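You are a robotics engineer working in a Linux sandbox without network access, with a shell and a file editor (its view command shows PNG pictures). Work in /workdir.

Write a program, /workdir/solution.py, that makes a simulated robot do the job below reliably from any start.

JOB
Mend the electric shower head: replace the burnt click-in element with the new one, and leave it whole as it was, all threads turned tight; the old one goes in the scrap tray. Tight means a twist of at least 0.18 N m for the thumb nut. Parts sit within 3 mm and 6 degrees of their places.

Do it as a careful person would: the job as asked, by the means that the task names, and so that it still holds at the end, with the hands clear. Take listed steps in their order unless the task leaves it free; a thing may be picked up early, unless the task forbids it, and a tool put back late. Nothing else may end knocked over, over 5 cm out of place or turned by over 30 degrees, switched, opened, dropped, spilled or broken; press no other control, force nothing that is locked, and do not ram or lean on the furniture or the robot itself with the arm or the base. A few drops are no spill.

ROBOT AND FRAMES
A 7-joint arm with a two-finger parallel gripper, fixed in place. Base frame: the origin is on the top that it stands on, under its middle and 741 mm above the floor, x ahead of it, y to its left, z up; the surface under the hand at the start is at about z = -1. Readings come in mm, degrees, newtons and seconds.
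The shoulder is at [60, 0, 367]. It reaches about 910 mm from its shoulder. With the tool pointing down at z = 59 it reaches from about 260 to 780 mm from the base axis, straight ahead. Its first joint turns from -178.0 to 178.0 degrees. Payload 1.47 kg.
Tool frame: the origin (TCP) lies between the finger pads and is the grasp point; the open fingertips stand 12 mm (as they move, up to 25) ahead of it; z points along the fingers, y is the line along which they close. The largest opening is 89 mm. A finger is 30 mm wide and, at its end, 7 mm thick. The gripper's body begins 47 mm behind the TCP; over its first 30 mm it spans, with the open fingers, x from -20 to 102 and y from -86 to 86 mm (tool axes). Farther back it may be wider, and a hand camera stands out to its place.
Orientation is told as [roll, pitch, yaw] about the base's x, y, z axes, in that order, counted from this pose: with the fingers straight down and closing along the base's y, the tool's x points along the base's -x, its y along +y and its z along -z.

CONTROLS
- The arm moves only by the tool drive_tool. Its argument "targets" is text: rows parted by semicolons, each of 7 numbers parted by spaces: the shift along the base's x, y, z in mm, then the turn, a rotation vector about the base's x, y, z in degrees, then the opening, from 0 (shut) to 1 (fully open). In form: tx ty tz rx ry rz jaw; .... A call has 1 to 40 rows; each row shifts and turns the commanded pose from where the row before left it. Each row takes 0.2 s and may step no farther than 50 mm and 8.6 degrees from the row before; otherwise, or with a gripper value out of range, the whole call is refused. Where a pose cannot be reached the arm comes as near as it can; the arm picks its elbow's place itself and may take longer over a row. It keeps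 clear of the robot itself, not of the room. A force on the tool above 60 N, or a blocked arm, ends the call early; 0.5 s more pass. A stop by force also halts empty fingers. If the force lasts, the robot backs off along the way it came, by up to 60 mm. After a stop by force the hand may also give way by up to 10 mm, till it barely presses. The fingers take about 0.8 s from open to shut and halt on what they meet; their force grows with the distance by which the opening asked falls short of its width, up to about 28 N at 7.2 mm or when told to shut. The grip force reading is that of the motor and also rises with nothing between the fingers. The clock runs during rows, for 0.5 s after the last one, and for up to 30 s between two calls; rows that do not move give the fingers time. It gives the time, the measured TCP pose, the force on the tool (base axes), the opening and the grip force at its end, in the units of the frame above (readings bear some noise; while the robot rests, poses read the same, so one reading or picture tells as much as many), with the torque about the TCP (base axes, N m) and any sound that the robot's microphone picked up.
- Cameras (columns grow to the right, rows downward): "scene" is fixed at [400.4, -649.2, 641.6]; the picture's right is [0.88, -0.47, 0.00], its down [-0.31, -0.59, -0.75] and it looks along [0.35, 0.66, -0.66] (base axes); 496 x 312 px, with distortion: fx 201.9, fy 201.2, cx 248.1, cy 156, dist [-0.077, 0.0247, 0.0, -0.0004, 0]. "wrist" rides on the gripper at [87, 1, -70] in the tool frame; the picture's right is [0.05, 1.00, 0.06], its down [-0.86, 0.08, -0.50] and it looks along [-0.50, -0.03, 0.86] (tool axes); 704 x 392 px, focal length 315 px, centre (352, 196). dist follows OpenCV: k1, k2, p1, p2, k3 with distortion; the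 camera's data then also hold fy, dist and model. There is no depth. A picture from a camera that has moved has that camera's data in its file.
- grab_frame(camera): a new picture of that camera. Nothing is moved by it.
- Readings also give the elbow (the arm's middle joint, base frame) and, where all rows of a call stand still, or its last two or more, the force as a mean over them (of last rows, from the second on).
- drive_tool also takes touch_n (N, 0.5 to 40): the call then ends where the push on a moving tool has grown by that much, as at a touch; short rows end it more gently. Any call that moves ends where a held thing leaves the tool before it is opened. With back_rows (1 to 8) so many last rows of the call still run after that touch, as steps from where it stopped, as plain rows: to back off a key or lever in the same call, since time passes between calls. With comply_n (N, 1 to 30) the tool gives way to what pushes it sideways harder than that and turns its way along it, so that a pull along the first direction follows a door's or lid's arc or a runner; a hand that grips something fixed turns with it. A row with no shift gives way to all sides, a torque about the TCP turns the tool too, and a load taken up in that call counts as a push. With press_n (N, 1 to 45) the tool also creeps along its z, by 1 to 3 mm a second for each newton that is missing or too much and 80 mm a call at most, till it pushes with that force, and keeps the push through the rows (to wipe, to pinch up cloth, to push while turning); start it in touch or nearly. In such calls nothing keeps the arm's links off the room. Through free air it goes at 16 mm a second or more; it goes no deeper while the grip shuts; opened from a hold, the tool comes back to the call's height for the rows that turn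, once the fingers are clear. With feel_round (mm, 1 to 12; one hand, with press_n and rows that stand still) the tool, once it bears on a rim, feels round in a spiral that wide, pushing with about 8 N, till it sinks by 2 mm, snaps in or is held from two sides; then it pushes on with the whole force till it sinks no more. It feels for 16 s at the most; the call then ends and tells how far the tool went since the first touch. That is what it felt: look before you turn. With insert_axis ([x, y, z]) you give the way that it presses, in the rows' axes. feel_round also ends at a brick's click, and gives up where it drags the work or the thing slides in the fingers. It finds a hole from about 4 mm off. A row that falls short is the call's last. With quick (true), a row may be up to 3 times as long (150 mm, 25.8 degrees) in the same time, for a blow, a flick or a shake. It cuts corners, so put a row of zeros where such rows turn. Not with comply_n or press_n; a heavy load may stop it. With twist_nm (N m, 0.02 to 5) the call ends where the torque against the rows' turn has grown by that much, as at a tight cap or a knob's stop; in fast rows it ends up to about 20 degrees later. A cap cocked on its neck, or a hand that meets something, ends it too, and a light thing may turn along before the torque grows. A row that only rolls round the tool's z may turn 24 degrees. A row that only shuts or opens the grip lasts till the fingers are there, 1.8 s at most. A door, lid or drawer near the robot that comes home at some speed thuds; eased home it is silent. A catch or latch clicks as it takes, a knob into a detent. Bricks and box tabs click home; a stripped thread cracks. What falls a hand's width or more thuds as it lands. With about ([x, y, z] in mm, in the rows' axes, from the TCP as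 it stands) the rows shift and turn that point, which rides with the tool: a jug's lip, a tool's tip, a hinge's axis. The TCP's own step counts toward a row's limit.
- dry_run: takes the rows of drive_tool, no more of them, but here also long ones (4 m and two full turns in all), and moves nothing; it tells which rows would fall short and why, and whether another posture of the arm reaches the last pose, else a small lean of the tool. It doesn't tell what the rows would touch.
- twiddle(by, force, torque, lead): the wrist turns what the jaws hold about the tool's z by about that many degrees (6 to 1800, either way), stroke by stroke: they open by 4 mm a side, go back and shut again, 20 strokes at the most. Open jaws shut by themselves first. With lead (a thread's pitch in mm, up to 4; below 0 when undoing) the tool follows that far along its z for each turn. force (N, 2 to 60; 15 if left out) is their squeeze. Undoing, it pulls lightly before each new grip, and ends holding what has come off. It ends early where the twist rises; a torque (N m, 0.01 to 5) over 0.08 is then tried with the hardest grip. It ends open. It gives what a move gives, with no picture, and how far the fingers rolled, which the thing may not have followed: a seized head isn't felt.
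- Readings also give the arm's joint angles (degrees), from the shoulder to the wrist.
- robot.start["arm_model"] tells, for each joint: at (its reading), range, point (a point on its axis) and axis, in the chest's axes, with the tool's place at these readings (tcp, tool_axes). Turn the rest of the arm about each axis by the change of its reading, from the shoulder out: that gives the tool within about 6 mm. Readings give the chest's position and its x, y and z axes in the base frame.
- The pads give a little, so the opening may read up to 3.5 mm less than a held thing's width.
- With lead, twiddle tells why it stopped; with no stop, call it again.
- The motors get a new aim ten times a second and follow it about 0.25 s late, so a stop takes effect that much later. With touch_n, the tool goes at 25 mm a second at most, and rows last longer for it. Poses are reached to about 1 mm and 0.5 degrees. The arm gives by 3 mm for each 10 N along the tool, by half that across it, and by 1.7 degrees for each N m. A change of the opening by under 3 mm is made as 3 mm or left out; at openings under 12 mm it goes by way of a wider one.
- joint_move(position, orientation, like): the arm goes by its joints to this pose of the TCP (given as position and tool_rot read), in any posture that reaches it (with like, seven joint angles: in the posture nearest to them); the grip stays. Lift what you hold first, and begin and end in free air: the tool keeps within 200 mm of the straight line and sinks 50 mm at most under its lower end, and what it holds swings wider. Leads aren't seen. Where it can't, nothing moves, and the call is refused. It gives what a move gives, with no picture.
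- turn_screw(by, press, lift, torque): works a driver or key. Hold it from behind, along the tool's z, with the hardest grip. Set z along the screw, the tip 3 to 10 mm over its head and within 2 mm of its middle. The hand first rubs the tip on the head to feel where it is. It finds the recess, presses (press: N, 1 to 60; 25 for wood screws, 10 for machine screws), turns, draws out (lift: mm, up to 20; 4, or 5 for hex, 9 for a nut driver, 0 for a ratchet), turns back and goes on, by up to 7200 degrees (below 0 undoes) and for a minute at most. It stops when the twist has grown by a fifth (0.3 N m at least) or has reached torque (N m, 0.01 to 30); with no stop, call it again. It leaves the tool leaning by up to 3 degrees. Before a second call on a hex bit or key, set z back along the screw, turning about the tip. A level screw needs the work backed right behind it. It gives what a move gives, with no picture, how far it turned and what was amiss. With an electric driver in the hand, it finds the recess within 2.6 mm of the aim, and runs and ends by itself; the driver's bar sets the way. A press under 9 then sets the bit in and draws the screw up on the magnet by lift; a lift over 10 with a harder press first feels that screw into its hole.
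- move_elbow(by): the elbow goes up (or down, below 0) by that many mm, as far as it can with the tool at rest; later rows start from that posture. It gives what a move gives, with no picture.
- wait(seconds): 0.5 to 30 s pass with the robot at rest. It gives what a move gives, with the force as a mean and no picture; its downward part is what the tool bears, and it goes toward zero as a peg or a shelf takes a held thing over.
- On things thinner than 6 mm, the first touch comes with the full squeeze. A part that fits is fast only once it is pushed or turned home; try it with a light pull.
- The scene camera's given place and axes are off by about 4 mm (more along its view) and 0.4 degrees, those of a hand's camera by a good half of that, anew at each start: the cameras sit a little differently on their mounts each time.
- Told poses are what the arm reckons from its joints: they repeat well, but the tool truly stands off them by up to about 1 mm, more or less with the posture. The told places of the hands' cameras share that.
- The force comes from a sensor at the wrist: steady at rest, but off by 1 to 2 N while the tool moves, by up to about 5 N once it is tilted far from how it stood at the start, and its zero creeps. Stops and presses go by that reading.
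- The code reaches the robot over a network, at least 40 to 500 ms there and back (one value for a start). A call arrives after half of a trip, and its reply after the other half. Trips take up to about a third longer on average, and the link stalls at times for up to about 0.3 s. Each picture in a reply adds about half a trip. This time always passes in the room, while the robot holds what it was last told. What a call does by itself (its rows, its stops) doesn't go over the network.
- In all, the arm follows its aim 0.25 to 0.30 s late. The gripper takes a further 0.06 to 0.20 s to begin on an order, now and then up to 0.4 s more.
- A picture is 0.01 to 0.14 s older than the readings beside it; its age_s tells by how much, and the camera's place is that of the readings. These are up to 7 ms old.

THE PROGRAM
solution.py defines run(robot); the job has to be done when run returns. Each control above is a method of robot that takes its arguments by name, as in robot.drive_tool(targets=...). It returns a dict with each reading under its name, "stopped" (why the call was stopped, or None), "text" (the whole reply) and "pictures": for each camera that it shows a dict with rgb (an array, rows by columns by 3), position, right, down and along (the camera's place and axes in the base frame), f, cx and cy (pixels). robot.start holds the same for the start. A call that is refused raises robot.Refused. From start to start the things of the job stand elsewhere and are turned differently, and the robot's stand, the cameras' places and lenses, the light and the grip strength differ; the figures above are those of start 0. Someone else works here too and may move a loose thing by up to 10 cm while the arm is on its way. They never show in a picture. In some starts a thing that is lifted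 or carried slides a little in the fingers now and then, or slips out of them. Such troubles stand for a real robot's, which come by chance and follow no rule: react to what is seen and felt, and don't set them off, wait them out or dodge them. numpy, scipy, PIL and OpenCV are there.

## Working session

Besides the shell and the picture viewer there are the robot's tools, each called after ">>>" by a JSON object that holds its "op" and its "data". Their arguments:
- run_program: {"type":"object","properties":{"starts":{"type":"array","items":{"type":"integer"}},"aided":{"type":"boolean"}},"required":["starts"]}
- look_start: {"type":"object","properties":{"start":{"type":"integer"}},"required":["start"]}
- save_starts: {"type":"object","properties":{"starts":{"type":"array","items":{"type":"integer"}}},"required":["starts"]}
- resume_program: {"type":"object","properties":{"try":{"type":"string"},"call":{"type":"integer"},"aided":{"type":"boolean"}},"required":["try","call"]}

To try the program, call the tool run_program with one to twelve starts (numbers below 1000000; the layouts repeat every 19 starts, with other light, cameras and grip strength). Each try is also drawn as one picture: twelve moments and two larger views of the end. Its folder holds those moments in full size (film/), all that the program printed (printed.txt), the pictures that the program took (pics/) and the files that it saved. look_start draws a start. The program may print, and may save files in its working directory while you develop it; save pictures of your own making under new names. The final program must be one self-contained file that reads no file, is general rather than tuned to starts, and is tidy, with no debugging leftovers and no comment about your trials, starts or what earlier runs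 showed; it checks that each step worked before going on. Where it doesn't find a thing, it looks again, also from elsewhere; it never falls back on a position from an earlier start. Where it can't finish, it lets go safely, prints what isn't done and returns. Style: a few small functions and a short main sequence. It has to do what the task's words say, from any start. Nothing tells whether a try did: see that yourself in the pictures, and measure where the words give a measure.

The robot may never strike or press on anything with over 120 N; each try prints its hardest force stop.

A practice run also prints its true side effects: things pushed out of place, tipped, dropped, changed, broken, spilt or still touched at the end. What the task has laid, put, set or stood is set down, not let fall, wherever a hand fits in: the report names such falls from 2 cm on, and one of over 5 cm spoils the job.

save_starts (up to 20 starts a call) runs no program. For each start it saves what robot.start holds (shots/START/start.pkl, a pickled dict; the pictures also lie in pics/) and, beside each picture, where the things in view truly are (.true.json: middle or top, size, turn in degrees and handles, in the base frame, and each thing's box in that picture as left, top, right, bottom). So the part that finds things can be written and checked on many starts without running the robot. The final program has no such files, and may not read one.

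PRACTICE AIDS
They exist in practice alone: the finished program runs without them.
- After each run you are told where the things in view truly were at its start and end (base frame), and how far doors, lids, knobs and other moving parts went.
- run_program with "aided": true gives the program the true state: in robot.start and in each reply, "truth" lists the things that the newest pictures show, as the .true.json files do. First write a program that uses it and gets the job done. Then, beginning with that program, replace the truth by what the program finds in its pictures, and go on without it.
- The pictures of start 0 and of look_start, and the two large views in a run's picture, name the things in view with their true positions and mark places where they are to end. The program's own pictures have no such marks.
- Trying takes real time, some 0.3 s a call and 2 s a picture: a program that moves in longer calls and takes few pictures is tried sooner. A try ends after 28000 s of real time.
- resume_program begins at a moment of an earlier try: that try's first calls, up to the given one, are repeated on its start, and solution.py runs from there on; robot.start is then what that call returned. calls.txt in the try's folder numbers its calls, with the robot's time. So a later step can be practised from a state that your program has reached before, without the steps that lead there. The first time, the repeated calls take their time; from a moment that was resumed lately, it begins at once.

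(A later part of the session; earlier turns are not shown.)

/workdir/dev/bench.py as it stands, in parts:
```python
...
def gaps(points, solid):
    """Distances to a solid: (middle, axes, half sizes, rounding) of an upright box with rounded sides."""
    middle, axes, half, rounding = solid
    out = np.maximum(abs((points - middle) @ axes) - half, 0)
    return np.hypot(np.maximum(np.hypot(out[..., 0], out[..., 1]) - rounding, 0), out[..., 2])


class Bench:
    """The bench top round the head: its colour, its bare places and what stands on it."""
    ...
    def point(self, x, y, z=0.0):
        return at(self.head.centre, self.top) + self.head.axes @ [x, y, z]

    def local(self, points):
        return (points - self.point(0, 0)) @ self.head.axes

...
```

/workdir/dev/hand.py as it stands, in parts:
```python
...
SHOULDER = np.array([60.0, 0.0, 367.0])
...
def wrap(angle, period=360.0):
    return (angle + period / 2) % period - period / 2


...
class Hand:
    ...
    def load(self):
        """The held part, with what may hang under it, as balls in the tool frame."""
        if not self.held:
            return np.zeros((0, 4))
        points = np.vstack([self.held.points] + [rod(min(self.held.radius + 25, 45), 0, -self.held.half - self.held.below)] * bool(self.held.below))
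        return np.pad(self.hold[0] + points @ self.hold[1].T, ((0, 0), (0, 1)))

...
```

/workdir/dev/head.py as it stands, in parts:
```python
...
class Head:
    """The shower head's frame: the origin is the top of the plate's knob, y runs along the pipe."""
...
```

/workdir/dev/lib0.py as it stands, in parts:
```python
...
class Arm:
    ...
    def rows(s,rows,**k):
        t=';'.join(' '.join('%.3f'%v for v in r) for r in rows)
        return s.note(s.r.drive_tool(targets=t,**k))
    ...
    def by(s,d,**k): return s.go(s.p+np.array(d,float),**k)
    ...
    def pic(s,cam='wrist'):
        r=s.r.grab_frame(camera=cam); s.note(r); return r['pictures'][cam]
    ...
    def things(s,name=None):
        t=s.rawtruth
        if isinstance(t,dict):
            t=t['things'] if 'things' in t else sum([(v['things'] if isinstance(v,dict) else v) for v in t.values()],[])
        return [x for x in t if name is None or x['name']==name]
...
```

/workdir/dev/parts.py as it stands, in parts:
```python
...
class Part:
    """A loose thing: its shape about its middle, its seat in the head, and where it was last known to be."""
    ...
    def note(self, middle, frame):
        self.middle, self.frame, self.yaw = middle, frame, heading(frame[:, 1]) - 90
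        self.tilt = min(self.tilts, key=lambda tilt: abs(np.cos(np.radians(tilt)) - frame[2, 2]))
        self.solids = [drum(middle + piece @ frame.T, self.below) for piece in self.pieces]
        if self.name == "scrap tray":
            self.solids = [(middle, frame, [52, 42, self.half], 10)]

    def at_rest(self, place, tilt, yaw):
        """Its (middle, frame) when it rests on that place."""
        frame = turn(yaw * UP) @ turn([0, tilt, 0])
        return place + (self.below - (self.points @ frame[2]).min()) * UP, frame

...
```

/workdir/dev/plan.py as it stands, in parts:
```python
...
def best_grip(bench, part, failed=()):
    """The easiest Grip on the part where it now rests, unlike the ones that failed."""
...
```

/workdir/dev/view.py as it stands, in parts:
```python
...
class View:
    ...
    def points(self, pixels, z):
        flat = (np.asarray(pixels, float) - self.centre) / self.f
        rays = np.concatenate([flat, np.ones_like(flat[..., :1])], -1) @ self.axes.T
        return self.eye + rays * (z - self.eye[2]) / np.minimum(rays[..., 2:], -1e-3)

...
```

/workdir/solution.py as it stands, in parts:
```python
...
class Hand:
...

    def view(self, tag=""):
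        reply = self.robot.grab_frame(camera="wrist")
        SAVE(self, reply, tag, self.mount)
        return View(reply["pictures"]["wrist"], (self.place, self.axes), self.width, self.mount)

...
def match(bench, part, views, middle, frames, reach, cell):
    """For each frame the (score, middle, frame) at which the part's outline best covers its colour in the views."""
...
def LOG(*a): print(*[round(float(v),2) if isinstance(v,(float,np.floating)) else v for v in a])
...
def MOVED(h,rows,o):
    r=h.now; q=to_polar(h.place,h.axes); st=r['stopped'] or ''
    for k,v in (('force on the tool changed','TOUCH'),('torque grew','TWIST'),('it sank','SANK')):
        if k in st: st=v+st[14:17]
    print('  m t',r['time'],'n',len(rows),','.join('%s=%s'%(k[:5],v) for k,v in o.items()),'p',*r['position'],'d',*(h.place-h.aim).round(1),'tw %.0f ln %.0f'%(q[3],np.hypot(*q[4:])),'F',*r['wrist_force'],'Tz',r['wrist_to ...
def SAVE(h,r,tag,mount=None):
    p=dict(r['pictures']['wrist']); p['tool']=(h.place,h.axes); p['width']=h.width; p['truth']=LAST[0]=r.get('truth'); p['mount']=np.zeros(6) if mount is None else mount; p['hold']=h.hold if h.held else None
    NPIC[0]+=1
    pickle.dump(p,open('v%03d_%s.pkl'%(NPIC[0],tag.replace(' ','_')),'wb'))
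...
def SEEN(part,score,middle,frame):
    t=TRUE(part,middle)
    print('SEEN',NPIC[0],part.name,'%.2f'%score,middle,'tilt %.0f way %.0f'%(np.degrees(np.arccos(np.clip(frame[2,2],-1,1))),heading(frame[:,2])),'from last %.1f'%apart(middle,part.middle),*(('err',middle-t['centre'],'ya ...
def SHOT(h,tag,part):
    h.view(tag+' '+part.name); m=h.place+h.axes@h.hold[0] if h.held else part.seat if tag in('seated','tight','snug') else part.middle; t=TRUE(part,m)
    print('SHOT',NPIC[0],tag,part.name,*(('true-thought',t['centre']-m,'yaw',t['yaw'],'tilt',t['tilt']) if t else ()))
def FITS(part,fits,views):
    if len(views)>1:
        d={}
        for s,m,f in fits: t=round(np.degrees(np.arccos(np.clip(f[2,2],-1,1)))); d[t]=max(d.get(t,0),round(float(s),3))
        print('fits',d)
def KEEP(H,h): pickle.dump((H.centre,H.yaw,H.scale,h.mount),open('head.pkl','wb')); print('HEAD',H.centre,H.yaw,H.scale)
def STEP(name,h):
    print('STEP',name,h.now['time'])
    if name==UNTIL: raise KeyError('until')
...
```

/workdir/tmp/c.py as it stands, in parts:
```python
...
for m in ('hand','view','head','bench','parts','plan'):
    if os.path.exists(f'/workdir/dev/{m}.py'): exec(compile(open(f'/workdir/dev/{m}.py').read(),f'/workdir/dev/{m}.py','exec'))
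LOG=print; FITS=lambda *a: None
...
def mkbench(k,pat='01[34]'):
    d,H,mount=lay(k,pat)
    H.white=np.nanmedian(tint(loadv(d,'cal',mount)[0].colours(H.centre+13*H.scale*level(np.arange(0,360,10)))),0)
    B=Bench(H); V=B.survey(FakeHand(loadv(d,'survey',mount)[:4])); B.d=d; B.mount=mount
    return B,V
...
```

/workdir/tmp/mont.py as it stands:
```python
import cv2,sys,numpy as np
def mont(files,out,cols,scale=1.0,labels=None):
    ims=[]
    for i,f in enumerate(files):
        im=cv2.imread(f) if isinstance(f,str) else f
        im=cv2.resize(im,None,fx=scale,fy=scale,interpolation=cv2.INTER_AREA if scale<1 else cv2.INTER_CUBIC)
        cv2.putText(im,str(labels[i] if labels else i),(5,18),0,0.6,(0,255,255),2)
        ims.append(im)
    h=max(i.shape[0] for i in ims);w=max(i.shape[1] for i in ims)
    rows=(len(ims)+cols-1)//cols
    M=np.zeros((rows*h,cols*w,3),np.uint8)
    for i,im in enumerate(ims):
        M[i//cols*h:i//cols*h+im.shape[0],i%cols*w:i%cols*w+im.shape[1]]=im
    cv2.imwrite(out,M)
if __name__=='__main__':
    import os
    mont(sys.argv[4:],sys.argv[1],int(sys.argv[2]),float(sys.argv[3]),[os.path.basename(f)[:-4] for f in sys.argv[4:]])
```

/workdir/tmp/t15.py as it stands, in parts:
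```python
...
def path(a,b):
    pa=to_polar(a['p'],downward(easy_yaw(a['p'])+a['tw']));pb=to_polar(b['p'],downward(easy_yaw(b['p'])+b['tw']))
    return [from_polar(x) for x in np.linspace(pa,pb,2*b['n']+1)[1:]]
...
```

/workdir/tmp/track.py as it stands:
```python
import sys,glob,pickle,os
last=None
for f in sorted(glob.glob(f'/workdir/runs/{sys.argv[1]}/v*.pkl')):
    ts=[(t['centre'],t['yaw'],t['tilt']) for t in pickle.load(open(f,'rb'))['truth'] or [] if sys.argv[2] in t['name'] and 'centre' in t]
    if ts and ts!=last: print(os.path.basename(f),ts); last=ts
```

```bash
cd /workdir; cat > dev/final.py <<'EOF'
"""Builds the tidy solution.py: no hooks, no dbg."""
import re, subprocess
DOC = '''"""Mends an electric shower head: swaps its burnt click-in element for the new one.

The hand camera finds the head by its spray holes, and the loose parts by colour and outline. The nuts and the
inner parts are parked on the bench, the elements are changed, and all goes back in the reverse order. Each part
is looked for anew before it is taken, so one that was moved or that slipped is found, stood up and used again.
Lengths are in mm, angles in degrees, forces in N; places are in the base frame unless said otherwise.
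"""
'''
src = "".join(open(f"/workdir/dev/{m}.py").read() for m in "hand view head bench parts plan job".split())
out = []
for line in src.split("\n"):
    s = line.strip()
    if re.match(r"(LOG|SAVE|MOVED|SEEN|SHOT|FITS|KEEP|STEP)\(", s) or s == "@safely":
        continue
    line = re.sub(r"return SHOT\(.*\)$", "return", line)
    line = re.sub(r'hand\.view\("[^"]*"( \+ part\.name)?\)', "hand.view()", line)
    line = line.replace('def view(self, tag=""):', "def view(self):")
    out.append(line)
text = DOC + "\n".join(out)
assert not re.search(r"\b(LOG|SAVE|MOVED|SEEN|SHOT|FITS|KEEP|STEP)\b", text)
open("/workdir/solution.py", "w").write(text)
subprocess.run("cd /workdir; python -m py_compile solution.py; python -m pyflakes solution.py; wc -l solution.py; awk 'length>130' solution.py | wc -l", shell=True)
EOF
python dev/final.py
cat > dev/e8.py <<'EOF'
def run(robot):
    import sys; sys.stdout=open('log.txt','w',1)
    a=Arm(robot); a.jaw=0
    def T(tag):
        a.pic(); 
        o=[(t['name'][:8],np.round(t['centre'],1).tolist(),t['yaw'],t['tilt']) for t in a.things() if ('chamber' in t['name'] or 'strainer' in t['name']) and 'centre' in t]
        r=a.last
        print(tag,r['position'],r['wrist_force'],r['wrist_torque'],r['width'],r.get('heard',''),o)
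    T('start')
    a.by([0,0,6],step=3,hold=3); T('up6')
    a.by([0,0,9],step=3,hold=3); T('up15')
    for k in (1,-1):
        a.rows([[0,0,0,0,0,24*k,0]]*2+[[0,0,0,0,0,-24*k,0]]*2+[[0]*7]*3); T('twist')
    for d in ([4,0,0],[-8,0,0],[4,4,0],[0,-8,0],[0,4,0]):
        a.rows([[*np.array(d)/2,0,0,0,0]]*2+[[0]*7]*3); T('side %s'%d)
    for d in ([8,0,0],[-16,0,0],[8,8,0],[0,-16,0],[0,8,0]):
        a.rows([[*np.array(d)/4,0,0,0,0]]*4+[[0]*7]*3); T('side %s'%d)
EOF
cat dev/lib0.py dev/e8.py > solution.py
```

```text
1329 solution.py
5
python3.13: No module named pyflakes
```

>>> {"op": "resume_program", "data": {"try": "041_start114", "call": 231, "aided": true}}

```text
start 114: the program ran to its end; ended at 497 s after 29 calls; force stops 0; side effects: sh strainer is still touched; picture: runs/042_start114/film.png
truly, at the start (base frame, mm): spray plate middle [458.0, 193.0, 113.0], turned 14.0 degrees; new element middle [571.0, 0.0, 12.0], turned -66.0 degrees; thumb nut middle [475.0, 124.0, 108.0], turned 142.0 degrees; thumb nut middle [518.0, 274.0, 108.0], turned 14.0 degrees; thumb nut middle [367.0, 237.0, 108.0], turned -135.0 degrees; scrap tray top [270.0, 131.0, 3.0], turned 17.0 degrees; scrap tray middle [270.0, 131.0, 14.0], turned 17.0 degrees
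truly, at the end (base frame, mm): heating chamber middle [453.0, 211.0, 83.0], turned 14.0 degrees; strainer disc middle [453.0, 211.0, 112.0], turned 14.0 degrees; flow restrictor middle [423.0, -43.0, 8.0], turned -30.0 degrees; spray plate middle [536.0, -20.0, 19.0], turned -30.0 degrees; new element middle [613.0, 147.0, 25.0], turned -120.0 degrees; thumb nut middle [385.0, 30.0, 10.0], turned -5.0 degrees; thumb nut middle [616.0, 220.0, 10.0], turned 151.0 degrees; thumb nut middle [250.0, 286.0, 10.0], turned 154.0 degrees; scrap tray top [270.0, 131.0, 3.0], turned 17.0 degrees; scrap tray middle [270.0, 131.0, 14.0], turned 17.0 degrees; leaflet middle [485.0, 507.0, 129.0], turned 20.0 degrees
```

```bash
cd /workdir; cat runs/042_start114/log.txt
```

```text
start [453.4, 211.6, 120.8] [0.2, 0.0, 0.2] [-0.03, 0.05, 0.03] 36.0  [('heating ', [453.0, 211.0, 68.0], 14.0, 0), ('strainer', [453.0, 212.0, 98.0], 14.0, 0)]
up6 [453.1, 211.5, 127.2] [0.3, 0.0, -0.9] [-0.03, 0.04, 0.03] 36.0  [('heating ', [453.0, 211.0, 74.0], 14.0, 0), ('strainer', [453.0, 211.0, 104.0], 14.0, 0)]
up15 [453.6, 211.6, 135.7] [0.6, -0.2, -0.7] [0.0, 0.09, 0.02] 36.0  [('heating ', [453.0, 211.0, 83.0], 14.0, 0), ('strainer', [453.0, 212.0, 112.0], 14.0, 0)]
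twist [454.0, 211.9, 135.6] [0.4, -0.1, -0.4] [-0.01, 0.07, 0.03] 36.0  [('heating ', [454.0, 212.0, 83.0], 14.0, 0), ('strainer', [454.0, 212.0, 112.0], 14.0, 0)]
twist [453.6, 211.7, 135.8] [0.6, -0.2, -0.7] [0.01, 0.08, 0.02] 36.0  [('heating ', [454.0, 211.0, 83.0], 14.0, 0), ('strainer', [454.0, 212.0, 113.0], 14.0, 0)]
side [4, 0, 0] [457.2, 212.0, 135.6] [0.4, -0.1, -0.6] [-0.02, 0.05, 0.03] 36.0  [('heating ', [457.0, 212.0, 83.0], 14.0, 0), ('strainer', [457.0, 212.0, 112.0], 14.0, 0)]
side [-8, 0, 0] [449.5, 211.7, 135.4] [0.4, 0.2, -0.6] [-0.05, 0.05, 0.02] 35.5  [('heating ', [449.0, 211.0, 82.0], 14.0, 0), ('strainer', [449.0, 212.0, 112.0], 14.0, 0)]
side [4, 4, 0] [453.0, 215.5, 135.4] [0.3, -0.3, -0.5] [0.03, 0.04, 0.02] 35.5  [('heating ', [453.0, 215.0, 82.0], 14.0, 0), ('strainer', [453.0, 215.0, 112.0], 14.0, 0)]
side [0, -8, 0] [453.3, 207.8, 136.4] [0.4, 0.2, -0.9] [-0.05, 0.06, 0.02] 35.5  [('heating ', [453.0, 208.0, 83.0], 14.0, 0), ('strainer', [453.0, 208.0, 113.0], 14.0, 0)]
side [0, 4, 0] [453.7, 211.9, 136.0] [0.2, 0.1, -0.7] [-0.03, 0.02, 0.02] 35.5  [('heating ', [453.0, 212.0, 83.0], 14.0, 0), ('strainer', [453.0, 212.0, 113.0], 14.0, 0)]
side [8, 0, 0] [459.9, 212.1, 135.1] [-3.2, 0.0, -0.5] [-0.05, 0.19, 0.02] 35.5  [('heating ', [459.0, 212.0, 82.0], 14.0, 1), ('strainer', [459.0, 212.0, 112.0], 14.0, 1)]
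side [-16, 0, 0] [447.2, 211.7, 136.4] [3.2, -0.6, -1.1] [-0.05, -0.14, 0.02] 35.5  [('heating ', [447.0, 211.0, 83.0], 13.0, 0), ('strainer', [447.0, 211.0, 113.0], 13.0, 0)]
side [8, 8, 0] [452.7, 217.6, 135.4] [0.6, -4.3, 0.0] [-0.34, 0.03, 0.02] 35.5  [('heating ', [452.0, 217.0, 82.0], 13.0, 1), ('strainer', [453.0, 217.0, 112.0], 13.0, 1)]
side [0, -16, 0] [453.5, 205.7, 136.2] [0.6, 3.9, -1.1] [0.2, 0.03, 0.03] 35.5  [('heating ', [453.0, 206.0, 83.0], 14.0, 0), ('strainer', [453.0, 206.0, 113.0], 14.0, 0)]
side [0, 8, 0] [453.5, 211.3, 135.7] [0.3, 0.0, -0.8] [-0.02, 0.04, 0.03] 35.5  [('heating ', [453.0, 211.0, 83.0], 14.0, 0), ('strainer', [453.0, 211.0, 112.0], 14.0, 0)]
```

```bash
cd /workdir; for r in 041_start115 041_start120 039_start25; do echo $r; grep -n -A14 "STEP out strainer" runs/$r/log.txt | cut -c1-140; done; sed -n 228,233p runs/041_start114/calls.txt | cut -c1-150
```

```text
041_start115
254:STEP out strainer 509.1
255-  m t 510.8 n 3  p 345.7 18.9 172.3 d -1.1 -0.0 -0.1 tw 4 ln 0 F 0.2 0.6 -0.4 Tz 0.0 w 47.9 j 15 -19 -13 165 -7 34 1  
256-  m t 513.4 n 0 JUMP=1.2/0 p 452.1 292.4 172.0 d 0.0 -0.9 -0.3 tw 0 ln 0 F 0.2 0.6 -0.1 Tz -0.01 w 47.9 j 36 17 0 123 0 40 0  
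257-  m t 515.6 n 1  p 451.7 294.1 145.0 d -0.4 0.6 0.0 tw -0 ln 0 F 0.2 0.5 -0.2 Tz 0.0 w 54.0 j 36 20 0 124 0 36 0  
258-  m t 517.5 n 6 touch=4 p 452.2 294.1 116.9 d 0.1 0.6 -0.1 tw -0 ln 0 F 0.3 0.5 0.0 Tz 0.0 w 54.0 j 36 24 0 124 -1 32 1  
259-  m t 518.4 n 1 touch=4 p 452.1 294.0 117.0 d 0.0 0.5 0.0 tw -0 ln 0 F 0.3 0.4 0.0 Tz 0.0 w 54.0 j 36 24 0 124 -1 32 1  
260-  m t 520.3 n 1  p 452.1 294.0 116.9 d 0.0 0.5 -0.1 tw -0 ln 0 F 0.2 0.5 0.0 Tz 0.0 w 36.1 j 36 24 0 124 -1 32 1  
261-  m t 521.3 n 1  p 452.1 293.5 119.6 d 0.0 -0.0 -0.8 tw -0 ln 0 F 0.1 0.8 -0.9 Tz -0.01 w 36.1 j 36 24 1 124 0 32 0  
262-  m t 522.2 n 1  p 452.4 293.5 124.3 d 0.3 -0.0 -0.5 tw 0 ln 0 F 0.0 0.5 -0.9 Tz -0.02 w 36.1 j 36 23 1 124 -1 33 0  
263-  m t 526.9 n 20 touch=30 p 452.4 293.6 203.0 d 0.3 0.1 -0.6 tw -0 ln 0 F 0.2 0.4 -0.6 Tz -0.01 w 36.1 j 36 13 1 122 0 44 0  
264-drop cost strainer 5.48
265-  m t 533.1 n 24  p 703.2 203.1 98.9 d 0.5 0.4 -0.8 tw -10 ln 0 F 0.2 0.4 -0.4 Tz 0.0 w 36.1 j 21 57 -6 68 5 55 8  
266-  m t 541.5 n 40 touch=1.5 p 702.6 202.8 21.2 d -0.2 -0.0 -0.0 tw -10 ln 0 F 0.5 0.4 0.2 Tz 0.0 w 36.1 j 21 67 -5 65 6 49 8 TOUCH 39 
267-set down strainer -0.6
268-  m t 542.8 n 1  p 702.6 202.8 21.2 d -0.2 -0.0 -0.0 tw -10 ln 0 F 0.4 0.4 0.1 Tz 0.0 w 52.1 j 21 67 -5 65 6 49 8  
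041_start120
246:STEP out strainer 503.0
247-  m t 504.9 n 3  p 270.5 -267.7 178.3 d -0.4 0.4 0.5 tw -35 ln 0 F -0.4 0.6 -0.3 Tz -0.01 w 47.9 j -26 -10 -27 155 -8 34 41  
248-  m t 507.6 n 0 JUMP=1.4/0 p 478.9 -89.8 178.5 d -0.2 -1.0 0.6 tw 0 ln 0 F -0.5 0.6 -0.3 Tz 0.01 w 47.9 j -12 6 0 137 0 37 0  
249-  m t 510.0 n 1  p 479.0 -88.4 150.0 d -0.2 0.2 0.1 tw 0 ln 0 F -0.4 0.7 -0.2 Tz 0.0 w 54.0 j -12 10 0 138 0 32 0  
250-  m t 512.0 n 6 touch=4 p 479.3 -88.6 121.4 d 0.1 -0.0 -0.5 tw 0 ln 0 F -0.4 0.6 -0.4 Tz 0.02 w 54.0 j -12 15 0 138 0 27 0  
251-  m t 513.0 n 1 touch=4 p 479.3 -88.6 121.6 d 0.1 -0.0 -0.3 tw 0 ln 0 F -0.4 0.7 -0.4 Tz 0.01 w 54.0 j -12 15 0 138 0 27 0  
252-  m t 515.0 n 1  p 479.3 -88.5 121.5 d 0.1 0.1 -0.4 tw 0 ln 0 F -0.4 0.6 -0.3 Tz 0.01 w 36.7 j -12 15 0 138 0 27 0  
253-  m t 516.1 n 1  p 479.0 -88.3 124.1 d -0.2 0.3 -1.0 tw 0 ln 0 F -0.5 0.8 -0.8 Tz 0.01 w 36.7 j -12 14 0 138 0 28 0  
254-  m t 517.1 n 1  p 479.2 -88.3 129.4 d 0.0 0.3 -0.2 tw -0 ln 0 F -0.5 0.7 -0.8 Tz 0.01 w 36.7 j -12 14 0 138 0 29 0  
255-  m t 521.9 n 20 touch=30 p 479.4 -88.3 209.5 d 0.2 0.3 0.8 tw -0 ln 0 F -0.6 0.5 -0.9 Tz 0.01 w 36.7 j -12 2 0 135 0 42 0  
256-drop cost strainer 4.13
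257-  m t 530.6 n 36  p 168.6 -266.9 105.2 d 0.6 -0.3 0.9 tw 11 ln 0 F -0.6 0.7 -0.5 Tz 0.01 w 36.7 j -39 -2 -30 166 -3 16 -9  
258-  m t 534.0 n 40 touch=1.5 p 168.5 -266.8 81.1 d 0.3 -0.1 0.0 tw 11 ln 0 F -0.5 0.9 -0.4 Tz 0.01 w 36.7 j -40 6 -24 165 15 10 -22 TOUCH 
259-  m t 535.4 n 40 touch=1.5 p 168.4 -266.5 79.1 d 0.2 0.2 0.0 tw 11 ln 0 F -0.7 0.6 -0.5 Tz 0.0 w 36.4 j -40 7 -23 165 16 9 -22 TOUCH 3: 
260-  m t 536.7 n 40 touch=1.5 p 168.7 -266.3 78.3 d 0.5 0.4 0.0 tw 11 ln 0 F -0.7 0.8 -0.5 Tz 0.0 w 36.4 j -41 7 -22 165 17 9 -23 TOUCH 3: 
039_start25
229:STEP out strainer 425.8
230-  m t 427.2 n 3  p 270.6 -268.3 178.0 d -0.9 0.6 0.1 tw -35 ln 0 F 0.1 -0.1 0.2 Tz 0.0 w 48.3 j -28 -10 -25 154 -7 34 40  
231-  m t 429.0 n 0 JUMP=1.2/6 p 479.8 -88.0 177.7 d 0.1 1.0 -0.2 tw -0 ln 0 F 0.0 0.1 0.4 Tz -0.02 w 48.3 j -6 7 -6 137 1 37 -1  
232-  m t 430.4 n 1  p 479.4 -89.4 150.1 d -0.3 -0.2 -0.3 tw 0 ln 0 F -0.1 0.3 0.1 Tz 0.0 w 54.3 j -12 10 0 137 0 32 0  
233-  m t 432.2 n 6 touch=4 p 479.9 -89.5 122.4 d 0.2 -0.3 0.0 tw 0 ln 0 F -0.1 0.2 0.1 Tz 0.0 w 54.3 j -12 15 0 138 0 28 0  
234-  m t 434.0 n 1  p 479.7 -89.5 122.3 d 0.0 -0.3 -0.1 tw 0 ln 0 F 0.0 -0.1 0.4 Tz 0.0 w 36.7 j -12 15 0 138 0 28 0  
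235-  m t 434.8 n 1  p 479.7 -89.5 124.9 d -0.0 -0.3 -0.8 tw 0 ln 0 F -0.1 0.2 -0.8 Tz -0.01 w 36.7 j -12 14 0 138 0 28 0  
236-  m t 435.7 n 1  p 479.5 -89.7 130.2 d -0.2 -0.4 0.2 tw 0 ln 0 F -0.4 0.1 -0.5 Tz -0.01 w 36.7 j -12 14 0 138 0 29 0  
237-  m t 440.3 n 20 touch=30 p 480.2 -89.1 210.0 d 0.5 0.2 0.7 tw -0 ln 0 F -0.1 -0.2 -0.6 Tz -0.01 w 36.7 j -11 2 -1 135 0 42 0  
238-drop cost strainer 4.12
239-  m t 448.8 n 36  p 168.7 -268.4 105.9 d 0.2 -1.2 0.8 tw 11 ln 0 F 0.1 0.4 -0.2 Tz -0.01 w 36.7 j -38 -1 -30 165 -3 16 -10  
240-  m t 452.0 n 40 touch=1.5 p 169.2 -268.2 81.9 d 0.6 -0.8 0.0 tw 11 ln 0 F -0.1 0.0 -0.1 Tz 0.0 w 36.7 j -39 6 -25 164 15 10 -22 TOUCH 1
241-  m t 453.2 n 40 touch=1.5 p 169.0 -266.8 80.6 d 0.4 0.6 0.0 tw 11 ln 0 F -0.1 0.3 0.4 Tz -0.01 w 36.7 j -40 7 -24 165 16 10 -23 TOUCH 3
242-  m t 454.3 n 40 touch=1.5 p 169.0 -267.2 80.6 d 0.4 0.2 0.0 tw 11 ln 0 F 0.2 0.0 0.3 Tz -0.01 w 36.7 j -40 7 -24 164 16 10 -23 TOUCH 2:
243-set down strainer 53.74
228 465.2 s drive_tool
229 467.1 s drive_tool
230 467.9 s drive_tool
231 469.4 s drive_tool
232 470.2 s drive_tool
233 471.1 s drive_tool
```

```bash
cd /workdir; sed -n 258,268p runs/041_start120/log.txt | cut -c1-170; sed -n 243,250p runs/039_start25/log.txt | cut -c1-170; python tmp/track.py 041_start120 heating | head -12; python tmp/track.py 041_start120 strainer | head;  python tmp/track.py 039_start25 heating | head; python tmp/track.py 039_start25 strainer | head; grep -n "520.3\|515.0" runs/041_start115/calls.txt runs/041_start120/calls.txt
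```

```text
  m t 534.0 n 40 touch=1.5 p 168.5 -266.8 81.1 d 0.3 -0.1 0.0 tw 11 ln 0 F -0.5 0.9 -0.4 Tz 0.01 w 36.7 j -40 6 -24 165 15 10 -22 TOUCH 13 
  m t 535.4 n 40 touch=1.5 p 168.4 -266.5 79.1 d 0.2 0.2 0.0 tw 11 ln 0 F -0.7 0.6 -0.5 Tz 0.0 w 36.4 j -40 7 -23 165 16 9 -22 TOUCH 3: 
  m t 536.7 n 40 touch=1.5 p 168.7 -266.3 78.3 d 0.5 0.4 0.0 tw 11 ln 0 F -0.7 0.8 -0.5 Tz 0.0 w 36.4 j -41 7 -22 165 17 9 -23 TOUCH 3: 
set down strainer 52.11
  m t 538.2 n 1  p 168.6 -266.5 78.3 d 0.4 0.2 0.0 tw 11 ln 0 F -0.6 0.8 -0.2 Tz 0.0 w 52.6 j -41 7 -22 165 17 9 -23  
  m t 539.6 n 3  p 168.2 -267.1 123.5 d 0.0 -0.4 0.2 tw 11 ln 0 F -0.3 0.7 -0.4 Tz 0.0 w 52.6 j -39 -7 -32 166 -11 21 -4  
SHOT 32 parked strainer true-thought [  4.37  -2.8  -51.92] yaw -78.0 tilt 0
STEP out spacer 539.6
  m t 541.4 n 2  p 168.6 -267.3 174.3 d 0.4 -0.6 1.0 tw 11 ln 0 F -0.3 0.5 -0.2 Tz 0.0 w 52.6 j -43 -21 -28 164 -17 35 1  
  m t 543.1 n 0 JUMP=2.6/3 p 480.5 -86.4 173.0 d 0.0 0.0 0.0 tw 0 ln 0 F -0.5 0.5 -0.2 Tz 0.01 w 52.6 j -9 7 -2 136 0 36 0  
  m t 544.3 n 2  p 478.1 -90.8 130.7 d -1.1 -2.2 0.6 tw 0 ln 0 F -0.7 0.7 -0.2 Tz 0.0 w 56.5 j -10 13 -2 138 1 29 -1  
set down strainer 53.74
  m t 455.5 n 1  p 168.9 -267.2 80.5 d 0.3 0.2 -0.1 tw 11 ln 0 F 0.1 0.1 -0.1 Tz 0.0 w 52.9 j -40 7 -24 164 16 10 -23  
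  m t 456.7 n 3  p 168.7 -268.0 125.9 d 0.1 -0.6 0.3 tw 11 ln 0 F 0.1 -0.2 -0.1 Tz -0.01 w 52.9 j -39 -8 -32 166 -11 22 -3  
SHOT 30 parked strainer true-thought [-12.95  -4.95 -53.96] yaw -80.0 tilt 0
STEP out spacer 456.7
  m t 458.0 n 2  p 168.3 -267.2 175.9 d -0.3 0.2 0.3 tw 11 ln 0 F -0.3 0.3 0.2 Tz 0.0 w 52.9 j -43 -21 -29 164 -17 36 1  
  m t 459.4 n 0 JUMP=2.5/3 p 480.5 -86.8 175.6 d 0.0 0.0 0.0 tw -0 ln 0 F -0.1 0.3 0.2 Tz -0.01 w 52.9 j -9 7 -3 136 0 37 0  
  m t 460.4 n 2  p 478.7 -91.8 130.9 d -1.0 -2.6 0.3 tw 0 ln 0 F -0.4 0.1 0.0 Tz -0.01 w 55.9 j -10 13 -2 138 2 29 -2  
v032_parked_strainer.pkl [([52.0, -299.0, 24.0], -37.0, 91)]
v233_look_chamber.pkl [([52.0, -297.0, 24.0], -35.0, 90)]
v270_look_chamber.pkl [([27.0, -231.0, 25.0], -94.0, 90)]
v274_parked_chamber.pkl [([551.0, -254.0, 33.0], 135.0, 0)]
v278_over_chamber.pkl [([479.0, -88.0, 143.0], 105.0, 0)]
v279_seated_chamber.pkl [([480.0, -88.0, 68.0], 105.0, 0)]
v283_seated_strainer.pkl [([480.0, -87.0, 68.0], 106.0, 0)]
v287_seated_restrictor.pkl [([480.0, -88.0, 68.0], 106.0, 0)]
v032_parked_strainer.pkl [([173.0, -269.0, 3.0], -78.0, 0)]
v282_over_strainer.pkl [([480.0, -88.0, 128.0], -33.0, 0)]
v283_seated_strainer.pkl [([480.0, -88.0, 99.0], -33.0, 0)]
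v287_seated_restrictor.pkl [([481.0, -88.0, 99.0], -33.0, 0)]
v030_parked_strainer.pkl [([238.0, -243.0, 25.0], -114.0, 90)]
v050_parked_chamber.pkl [([530.0, -484.0, 25.0], -136.0, 90)]
v053_parked_chamber.pkl [([545.0, -254.0, 33.0], -8.0, 0)]
v056_over_chamber.pkl [([479.0, -88.0, 143.0], 127.0, 0)]
v057_seated_chamber.pkl [([479.0, -89.0, 68.0], 127.0, 0)]
v061_seated_strainer.pkl [([479.0, -89.0, 68.0], 128.0, 0)]
v070_seated_restrictor.pkl [([480.0, -89.0, 68.0], 128.0, 0)]
v030_parked_strainer.pkl [([156.0, -272.0, 3.0], -80.0, 0)]
v060_over_strainer.pkl [([479.0, -88.0, 129.0], -36.0, 0)]
v061_seated_strainer.pkl [([479.0, -89.0, 99.0], -36.0, 0)]
v070_seated_restrictor.pkl [([480.0, -89.0, 99.0], -36.0, 0)]
runs/041_start115/calls.txt:243:243 520.3 s drive_tool
runs/041_start120/calls.txt:231:231 515.0 s drive_tool
```

```bash
cd /workdir; cat > dev/e8.py <<'EOF'
def run(robot):
    import sys; sys.stdout=open('log.txt','w',1)
    a=Arm(robot); a.jaw=0
    def T(tag):
        a.pic(); 
        o=[(*np.round(t['centre']).astype(int).tolist(),t['yaw'],t['tilt']) for t in a.things() if ('chamber' in t['name'] or 'strainer' in t['name']) and 'centre' in t]
        r=a.last
        print(tag,r['position'],r['wrist_force'],r['wrist_torque'],r['width'],r.get('heard',''),o)
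    a.by([0,0,5],step=3,hold=1); T('up')
    a.by([9,0,0],step=2,hold=2); T('side')
    for i in range(3):
        a.rows([[0,0,2,0,0,0,0]]*3); T('rub')
    for i in range(3):
        a.rows([[0,0,0,0,0,3,0]]*3); T('twist')
    a.rows([[2,0,0,0,0,0,0]]*1); T('more')
    for i in range(3):
        a.rows([[0,0,2,0,0,0,0]]*3); T('rub')
    a.rows([[-2.2,0,0,0,0,0,0]]*5); T('back')
    robot.wait(seconds=10); T('wait')
EOF
cat dev/lib0.py dev/e8.py > solution.py
```

```text
(no output)
```

>>> {"op": "resume_program", "data": {"try": "041_start114", "call": 231, "aided": true}}

```text
start 114: the program ran to its end; ended at 499 s after 28 calls; force stops 0; side effects: sh strainer is still touched; picture: runs/043_start114/film.png
truly, at the start (base frame, mm): spray plate middle [458.0, 193.0, 113.0], turned 14.0 degrees; new element middle [571.0, 0.0, 12.0], turned -66.0 degrees; thumb nut middle [475.0, 124.0, 108.0], turned 142.0 degrees; thumb nut middle [518.0, 274.0, 108.0], turned 14.0 degrees; thumb nut middle [367.0, 237.0, 108.0], turned -135.0 degrees; scrap tray top [270.0, 131.0, 3.0], turned 17.0 degrees; scrap tray middle [270.0, 131.0, 14.0], turned 17.0 degrees
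truly, at the end (base frame, mm): heating chamber middle [451.0, 213.0, 106.0], turned 40.0 degrees; strainer disc middle [453.0, 211.0, 139.0], turned 40.0 degrees; flow restrictor middle [423.0, -43.0, 8.0], turned -30.0 degrees; spray plate middle [536.0, -20.0, 19.0], turned -30.0 degrees; new element middle [613.0, 147.0, 25.0], turned -120.0 degrees; thumb nut middle [385.0, 30.0, 10.0], turned -5.0 degrees; thumb nut middle [616.0, 220.0, 10.0], turned 151.0 degrees; thumb nut middle [250.0, 286.0, 10.0], turned 154.0 degrees; scrap tray top [270.0, 131.0, 3.0], turned 17.0 degrees; scrap tray middle [270.0, 131.0, 14.0], turned 17.0 degrees; leaflet middle [485.0, 507.0, 129.0], turned 20.0 degrees
```

```bash
cd /workdir; cat runs/043_start114/log.txt
```

```text
up [453.3, 211.5, 126.1] [0.5, 0.0, -0.8] [-0.02, 0.08, 0.02] 36.0  [(453, 211, 73, 14.0, 0), (453, 211, 103, 14.0, 0)]
side [461.1, 212.2, 125.2] [-2.2, 0.4, -0.8] [0.01, 0.24, 0.02] 35.5  [(458, 212, 72, 13.0, 5), (461, 212, 102, 13.0, 5)]
rub [461.9, 211.9, 131.7] [-1.9, 0.9, -1.3] [0.01, 0.17, 0.01] 35.5  [(459, 211, 79, 13.0, 5), (461, 212, 108, 13.0, 5)]
rub [462.2, 212.2, 137.2] [-2.3, 0.8, -1.3] [0.04, 0.17, 0.02] 35.5  [(459, 211, 84, 13.0, 5), (462, 212, 114, 13.0, 5)]
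rub [462.4, 212.2, 143.9] [-0.2, 0.6, -0.7] [-0.06, 0.12, 0.02] 35.5  [(460, 212, 91, 13.0, 5), (462, 212, 120, 13.0, 5)]
twist [462.3, 212.1, 143.8] [-1.7, 1.1, -0.7] [-0.04, 0.23, 0.03] 35.5  [(459, 211, 91, 22.0, 5), (462, 212, 120, 22.0, 5)]
twist [461.9, 212.4, 143.9] [-1.3, 0.5, -0.6] [0.0, 0.21, 0.02] 35.5  [(459, 211, 91, 31.0, 5), (462, 212, 121, 31.0, 5)]
twist [462.2, 212.5, 144.2] [-1.8, 1.4, -0.8] [0.11, 0.22, 0.0] 35.5  [(459, 211, 91, 40.0, 5), (462, 212, 121, 40.0, 5)]
more [464.6, 211.7, 144.2] [0.4, -0.2, -0.8] [0.0, 0.05, 0.02] 35.5  [(459, 212, 88, 40.0, 11), (464, 211, 121, 40.0, 5)]
rub [464.5, 211.4, 150.4] [0.1, 0.1, -0.7] [-0.03, 0.0, 0.02] 35.5  [(457, 213, 92, 41.0, 16), (464, 211, 127, 40.0, 5)]
rub [464.3, 211.9, 156.1] [0.2, -0.1, -1.1] [-0.1, 0.02, 0.02] 35.5  [(456, 214, 98, 41.0, 17), (464, 212, 133, 40.0, 5)]
rub [464.4, 211.5, 162.0] [0.3, 0.1, -1.0] [-0.08, 0.02, 0.02] 35.5  [(456, 213, 104, 41.0, 16), (464, 211, 139, 40.0, 5)]
back [453.5, 211.7, 162.4] [0.6, 0.2, -0.7] [-0.05, 0.03, 0.03] 35.5  [(451, 211, 108, 40.0, 5), (453, 211, 139, 40.0, 5)]
wait [453.5, 211.7, 162.4] [0.6, 0.2, -0.7] [-0.05, 0.03, 0.03] 35.5  [(451, 213, 106, 40.0, 5), (453, 211, 139, 40.0, 5)]
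```

```bash
cd /workdir; cat tmp/c.py; grep -n "SEEN" runs/041_start109/log.txt | tail -3;  grep -n "SEEN" runs/041_start118/log.txt | tail -3
```

```text
import sys,json,glob,pickle,os,time,warnings
warnings.simplefilter('ignore')
sys.path.insert(0,'/workdir/tmp')
from mont import mont
for m in ('hand','view','head','bench','parts','plan'):
    if os.path.exists(f'/workdir/dev/{m}.py'): exec(compile(open(f'/workdir/dev/{m}.py').read(),f'/workdir/dev/{m}.py','exec'))
LOG=print; FITS=lambda *a: None
np.set_printoptions(suppress=True,precision=2,linewidth=170)
def loadv(d,pat,mount=np.zeros(6)):
    o=[]
    for f in sorted(glob.glob(f'{d}/v*{pat}*.pkl')):
        p=pickle.load(open(f,'rb')); v=View(p,p['tool'],p['width'],p['mount'] if np.any(p.get('mount',0)) else mount); v.name=f; v.truth=p['truth']; o.append(v)
    return o
def rundir(n): return glob.glob(f'/workdir/runs/{n:03d}_*')[0]
def tobgr(log): return (np.exp(np.nan_to_num(log))-12).clip(0,255).astype(np.uint8)[:,:,::-1].copy()
def lay(k,pat='01[34]'):
    d=sorted(glob.glob(f'/workdir/runs/{pat}_start{k}'))[-1]
    c,yaw,s,mount=pickle.load(open(d+'/head.pkl','rb'))[:4]
    return d,Head(c,yaw,s),mount
class FakeHand:
    def __init__(s,V): s.V=list(V)
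    def go(s,*a): pass
    def overhead(s,*a): return (0,0)
    def view(s,t): s.V=s.V[1:]+s.V[:1]; return s.V[-1]
def mkbench(k,pat='01[34]'):
    d,H,mount=lay(k,pat)
    H.white=np.nanmedian(tint(loadv(d,'cal',mount)[0].colours(H.centre+13*H.scale*level(np.arange(0,360,10)))),0)
    B=Bench(H); V=B.survey(FakeHand(loadv(d,'survey',mount)[:4])); B.d=d; B.mount=mount
    return B,V
def truth(V,name):
    return [t for v in V for t in v.truth or [] if t['name']==name and 'centre' in t]
def overlay(im,v,part,m,f,col=(255,255,0)):
    for pc in part.pieces:
        cv2.polylines(im,[cv2.convexHull((v.pixels(m+pc@f.T)*16).astype(np.int32))],True,col,1,cv2.LINE_AA,4)
26:SEEN 14 scrap tray 0.99 [300.71 189.62  13.51] tilt 0 way 0 from last 1.0 err [ 0.71  0.62 -0.49] yaw 104.0 tilt 0
34:SEEN 16 new element 0.88 [412.36  49.82  13.09] tilt 94 way 133 from last 0.6 err [-0.64  0.82  0.09] yaw 132.0 tilt 94
38:SEEN 17 new element 0.85 [412.36  49.32  13.09] tilt 94 way 131 from last 0.5 err [-0.64  0.32  0.09] yaw 132.0 tilt 94
101:SEEN 29 new element 0.92 [577.85   1.56  13.74] tilt 94 way 131 from last 1.0 err [-0.15 -1.44  0.74] yaw -140.0 tilt 94
115:SEEN 31 new element 0.98 [579.51 -48.85  27.01] tilt 0 way 0 from last 0.7 err [-0.49  0.15  0.01] yaw 75.0 tilt 0
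167:SEEN 34 thumb nut 0.96 [ 425.37 -159.69   10.72] tilt 180 way 158 from last 176.5 err [-0.63  0.31 -1.28] yaw 145.0 tilt 90
```

```bash
cd /workdir; cat > tmp/t45.py <<'EOF'
# feasibility of grips for parts that lie against the fixture
exec(open('/workdir/tmp/c.py').read())
LOG=lambda *a: None
def benches():
    f='/workdir/tmp/benches.pkl'
    if not os.path.exists(f):
        o={}
        for k in range(109,121):
            B,V=mkbench(k,'041'); d=dict(B.__dict__); H=d.pop('head'); o[k]=(H.__dict__,d)
        for k in (102,103,104,105,106,107,108):
            B,V=mkbench(k,'040'); d=dict(B.__dict__); H=d.pop('head'); o[k]=(H.__dict__,d)
        pickle.dump(o,open(f,'wb'))
    o={}
    for k,(h,d) in pickle.load(open(f,'rb')).items():
        H=Head(h['centre'],h['yaw'],h['scale'],h['white']); B=Bench(H); d.pop('fixture'); B.__dict__.update(d); o[k]=B
    return o
def sample(B,rng,name,tilt):
    P=Part(name,B.head)
    while True:
        x,y=rng.uniform(-130,130),rng.uniform(-130,135)
        m,f=P.at_rest(B.point(x,y),tilt,rng.uniform(0,360))
        g=gaps(m+P.points@f.T,B.fixture[3]).min()
        if 0.01<g<rng.choice([2,15]): break
    P.note(m,f); B.parts={P}
    return P,x,y,g
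if __name__=='__main__':
    BB=benches(); rng=np.random.default_rng(int(sys.argv[1]))
    for name,tilt in (('new element',94.5),('thumb nut',90),('thumb nut',57),('thumb nut',0),('thumb nut',180),('restrictor',42.3),('spacer',0)):
        bad=[];t0=time.time()
        for k,B in BB.items():
            P,x,y,g=sample(B,rng,name,tilt)
            try: best_grip(B,P)
            except Trouble: bad.append((k,round(x),round(y),round(g),round(wrap(P.yaw-B.head.yaw))))
        print(name,tilt,len(bad),'of',len(BB),'%.1fs'%((time.time()-t0)/19),bad[:8])
EOF
python tmp/t45.py 0; python - <<'EOF'
exec(open('/workdir/tmp/t45.py').read().split("if __name__")[0])
for k,B in sorted(benches().items(),key=lambda kb:kb[0]%19): print(k%19,B.head.centre.round(),round(B.head.yaw),round(B.head.scale,2),'shoulder local',B.local(SHOULDER)[:2].round())
EOF
```

```text
new element 94.5 7 of 19 0.9s [(120, -92, -56, 0, -67), (102, 104, -11, 4, 147), (103, -100, 47, 0, 37), (104, 106, 69, 6, -170), (105, 99, 16, 9, -101), (106, -108, -11, 12, 120), (108, 107, 89, 11, -66)]
thumb nut 90 5 of 19 1.2s [(111, -11, -97, 8, -43), (113, 91, 29, 2, 44), (116, -91, -40, 4, -4), (104, 90, 86, 5, -178), (105, -15, -93, 1, 151)]
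thumb nut 57 6 of 19 1.7s [(109, -89, -25, 0, -177), (110, 94, 61, 5, -94), (102, -93, 31, 4, -173), (106, 12, -90, 2, -128), (107, -88, 22, 0, 119), (108, -14, -90, 1, -16)]
thumb nut 0 11 of 19 0.1s [(110, 94, -26, 5, -63), (111, 7, -93, 5, -3), (112, -89, -28, 2, 13), (114, -89, -23, 1, 119), (115, -43, -103, 15, -155), (117, -97, 1, 9, -76), (119, -101, -44, 13, 155), (103, -90, 8, 1, 22)]
thumb nut 180 9 of 19 1.4s [(109, -90, -42, 1, 110), (114, -101, 24, 14, -52), (116, 7, -94, 5, -70), (117, -91, 87, 3, 129), (120, 89, 91, 1, -156), (103, 90, 42, 1, 2), (106, 33, -94, 7, 84), (107, 94, 69, 6, -1)]
restrictor 42.3 9 of 19 0.8s [(109, -14, -92, 3, -45), (110, 107, 46, 13, 156), (113, -100, 18, 10, 114), (115, 87, 38, 0, -26), (117, -22, -101, 8, 16), (118, 95, 42, 2, -177), (102, 107, 68, 13, -120), (106, 11, -103, 11, 147)]
spacer 0 15 of 19 0.1s [(111, -98, -8, 2, 60), (112, -101, -28, 7, 62), (113, -107, -38, 12, 92), (114, -96, 72, 2, -47), (115, -102, 53, 7, 92), (116, 5, -110, 14, 40), (117, 98, 114, 3, 10), (119, -22, -95, 1, 101)]
0 [453. 211. 132.] 14 1.0 shoulder local [-432. -112.]
1 [452. 294. 130.] 14 1.05 shoulder local [-453. -187.]
2 [422. 272. 136.] 9 1.11 shoulder local [-401. -211.]
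3 [ 219. -393.  132.] -87 1.07 shoulder local [-402. -135.]
4 [ 449. -259.  143.] 170 1.1 shoulder local [ 429. -185.]
5 [521. -21. 123.] -11 1.0 shoulder local [-457.  -66.]
6 [479. -89. 135.] -30 1.06 shoulder local [-407. -134.]
7 [595. 192. 140.] 0 1.09 shoulder local [-533. -196.]
8 [445. -61. 138.] -35 1.12 shoulder local [-351. -169.]
9 [527.  88. 129.] -11 0.99 shoulder local [-440. -179.]
10 [577. 127. 141.] -5 1.08 shoulder local [-505. -168.]
11 [438.  87. 130.] -15 1.0 shoulder local [-344. -180.]
12 [401. 243. 124.] 5 1.01 shoulder local [-361. -212.]
13 [509. 374. 133.] 14 1.03 shoulder local [-524. -258.]
14 [459. 143. 142.] -4 1.09 shoulder local [-389. -168.]
15 [505. 112. 133.] 4 1.08 shoulder local [-452.  -79.]
16 [540.   2. 140.] -11 1.1 shoulder local [-472.  -91.]
17 [541. 196. 133.] 0 1.01 shoulder local [-481. -196.]
18 [472. 141. 134.] 10 1.05 shoulder local [-430.  -69.]
```

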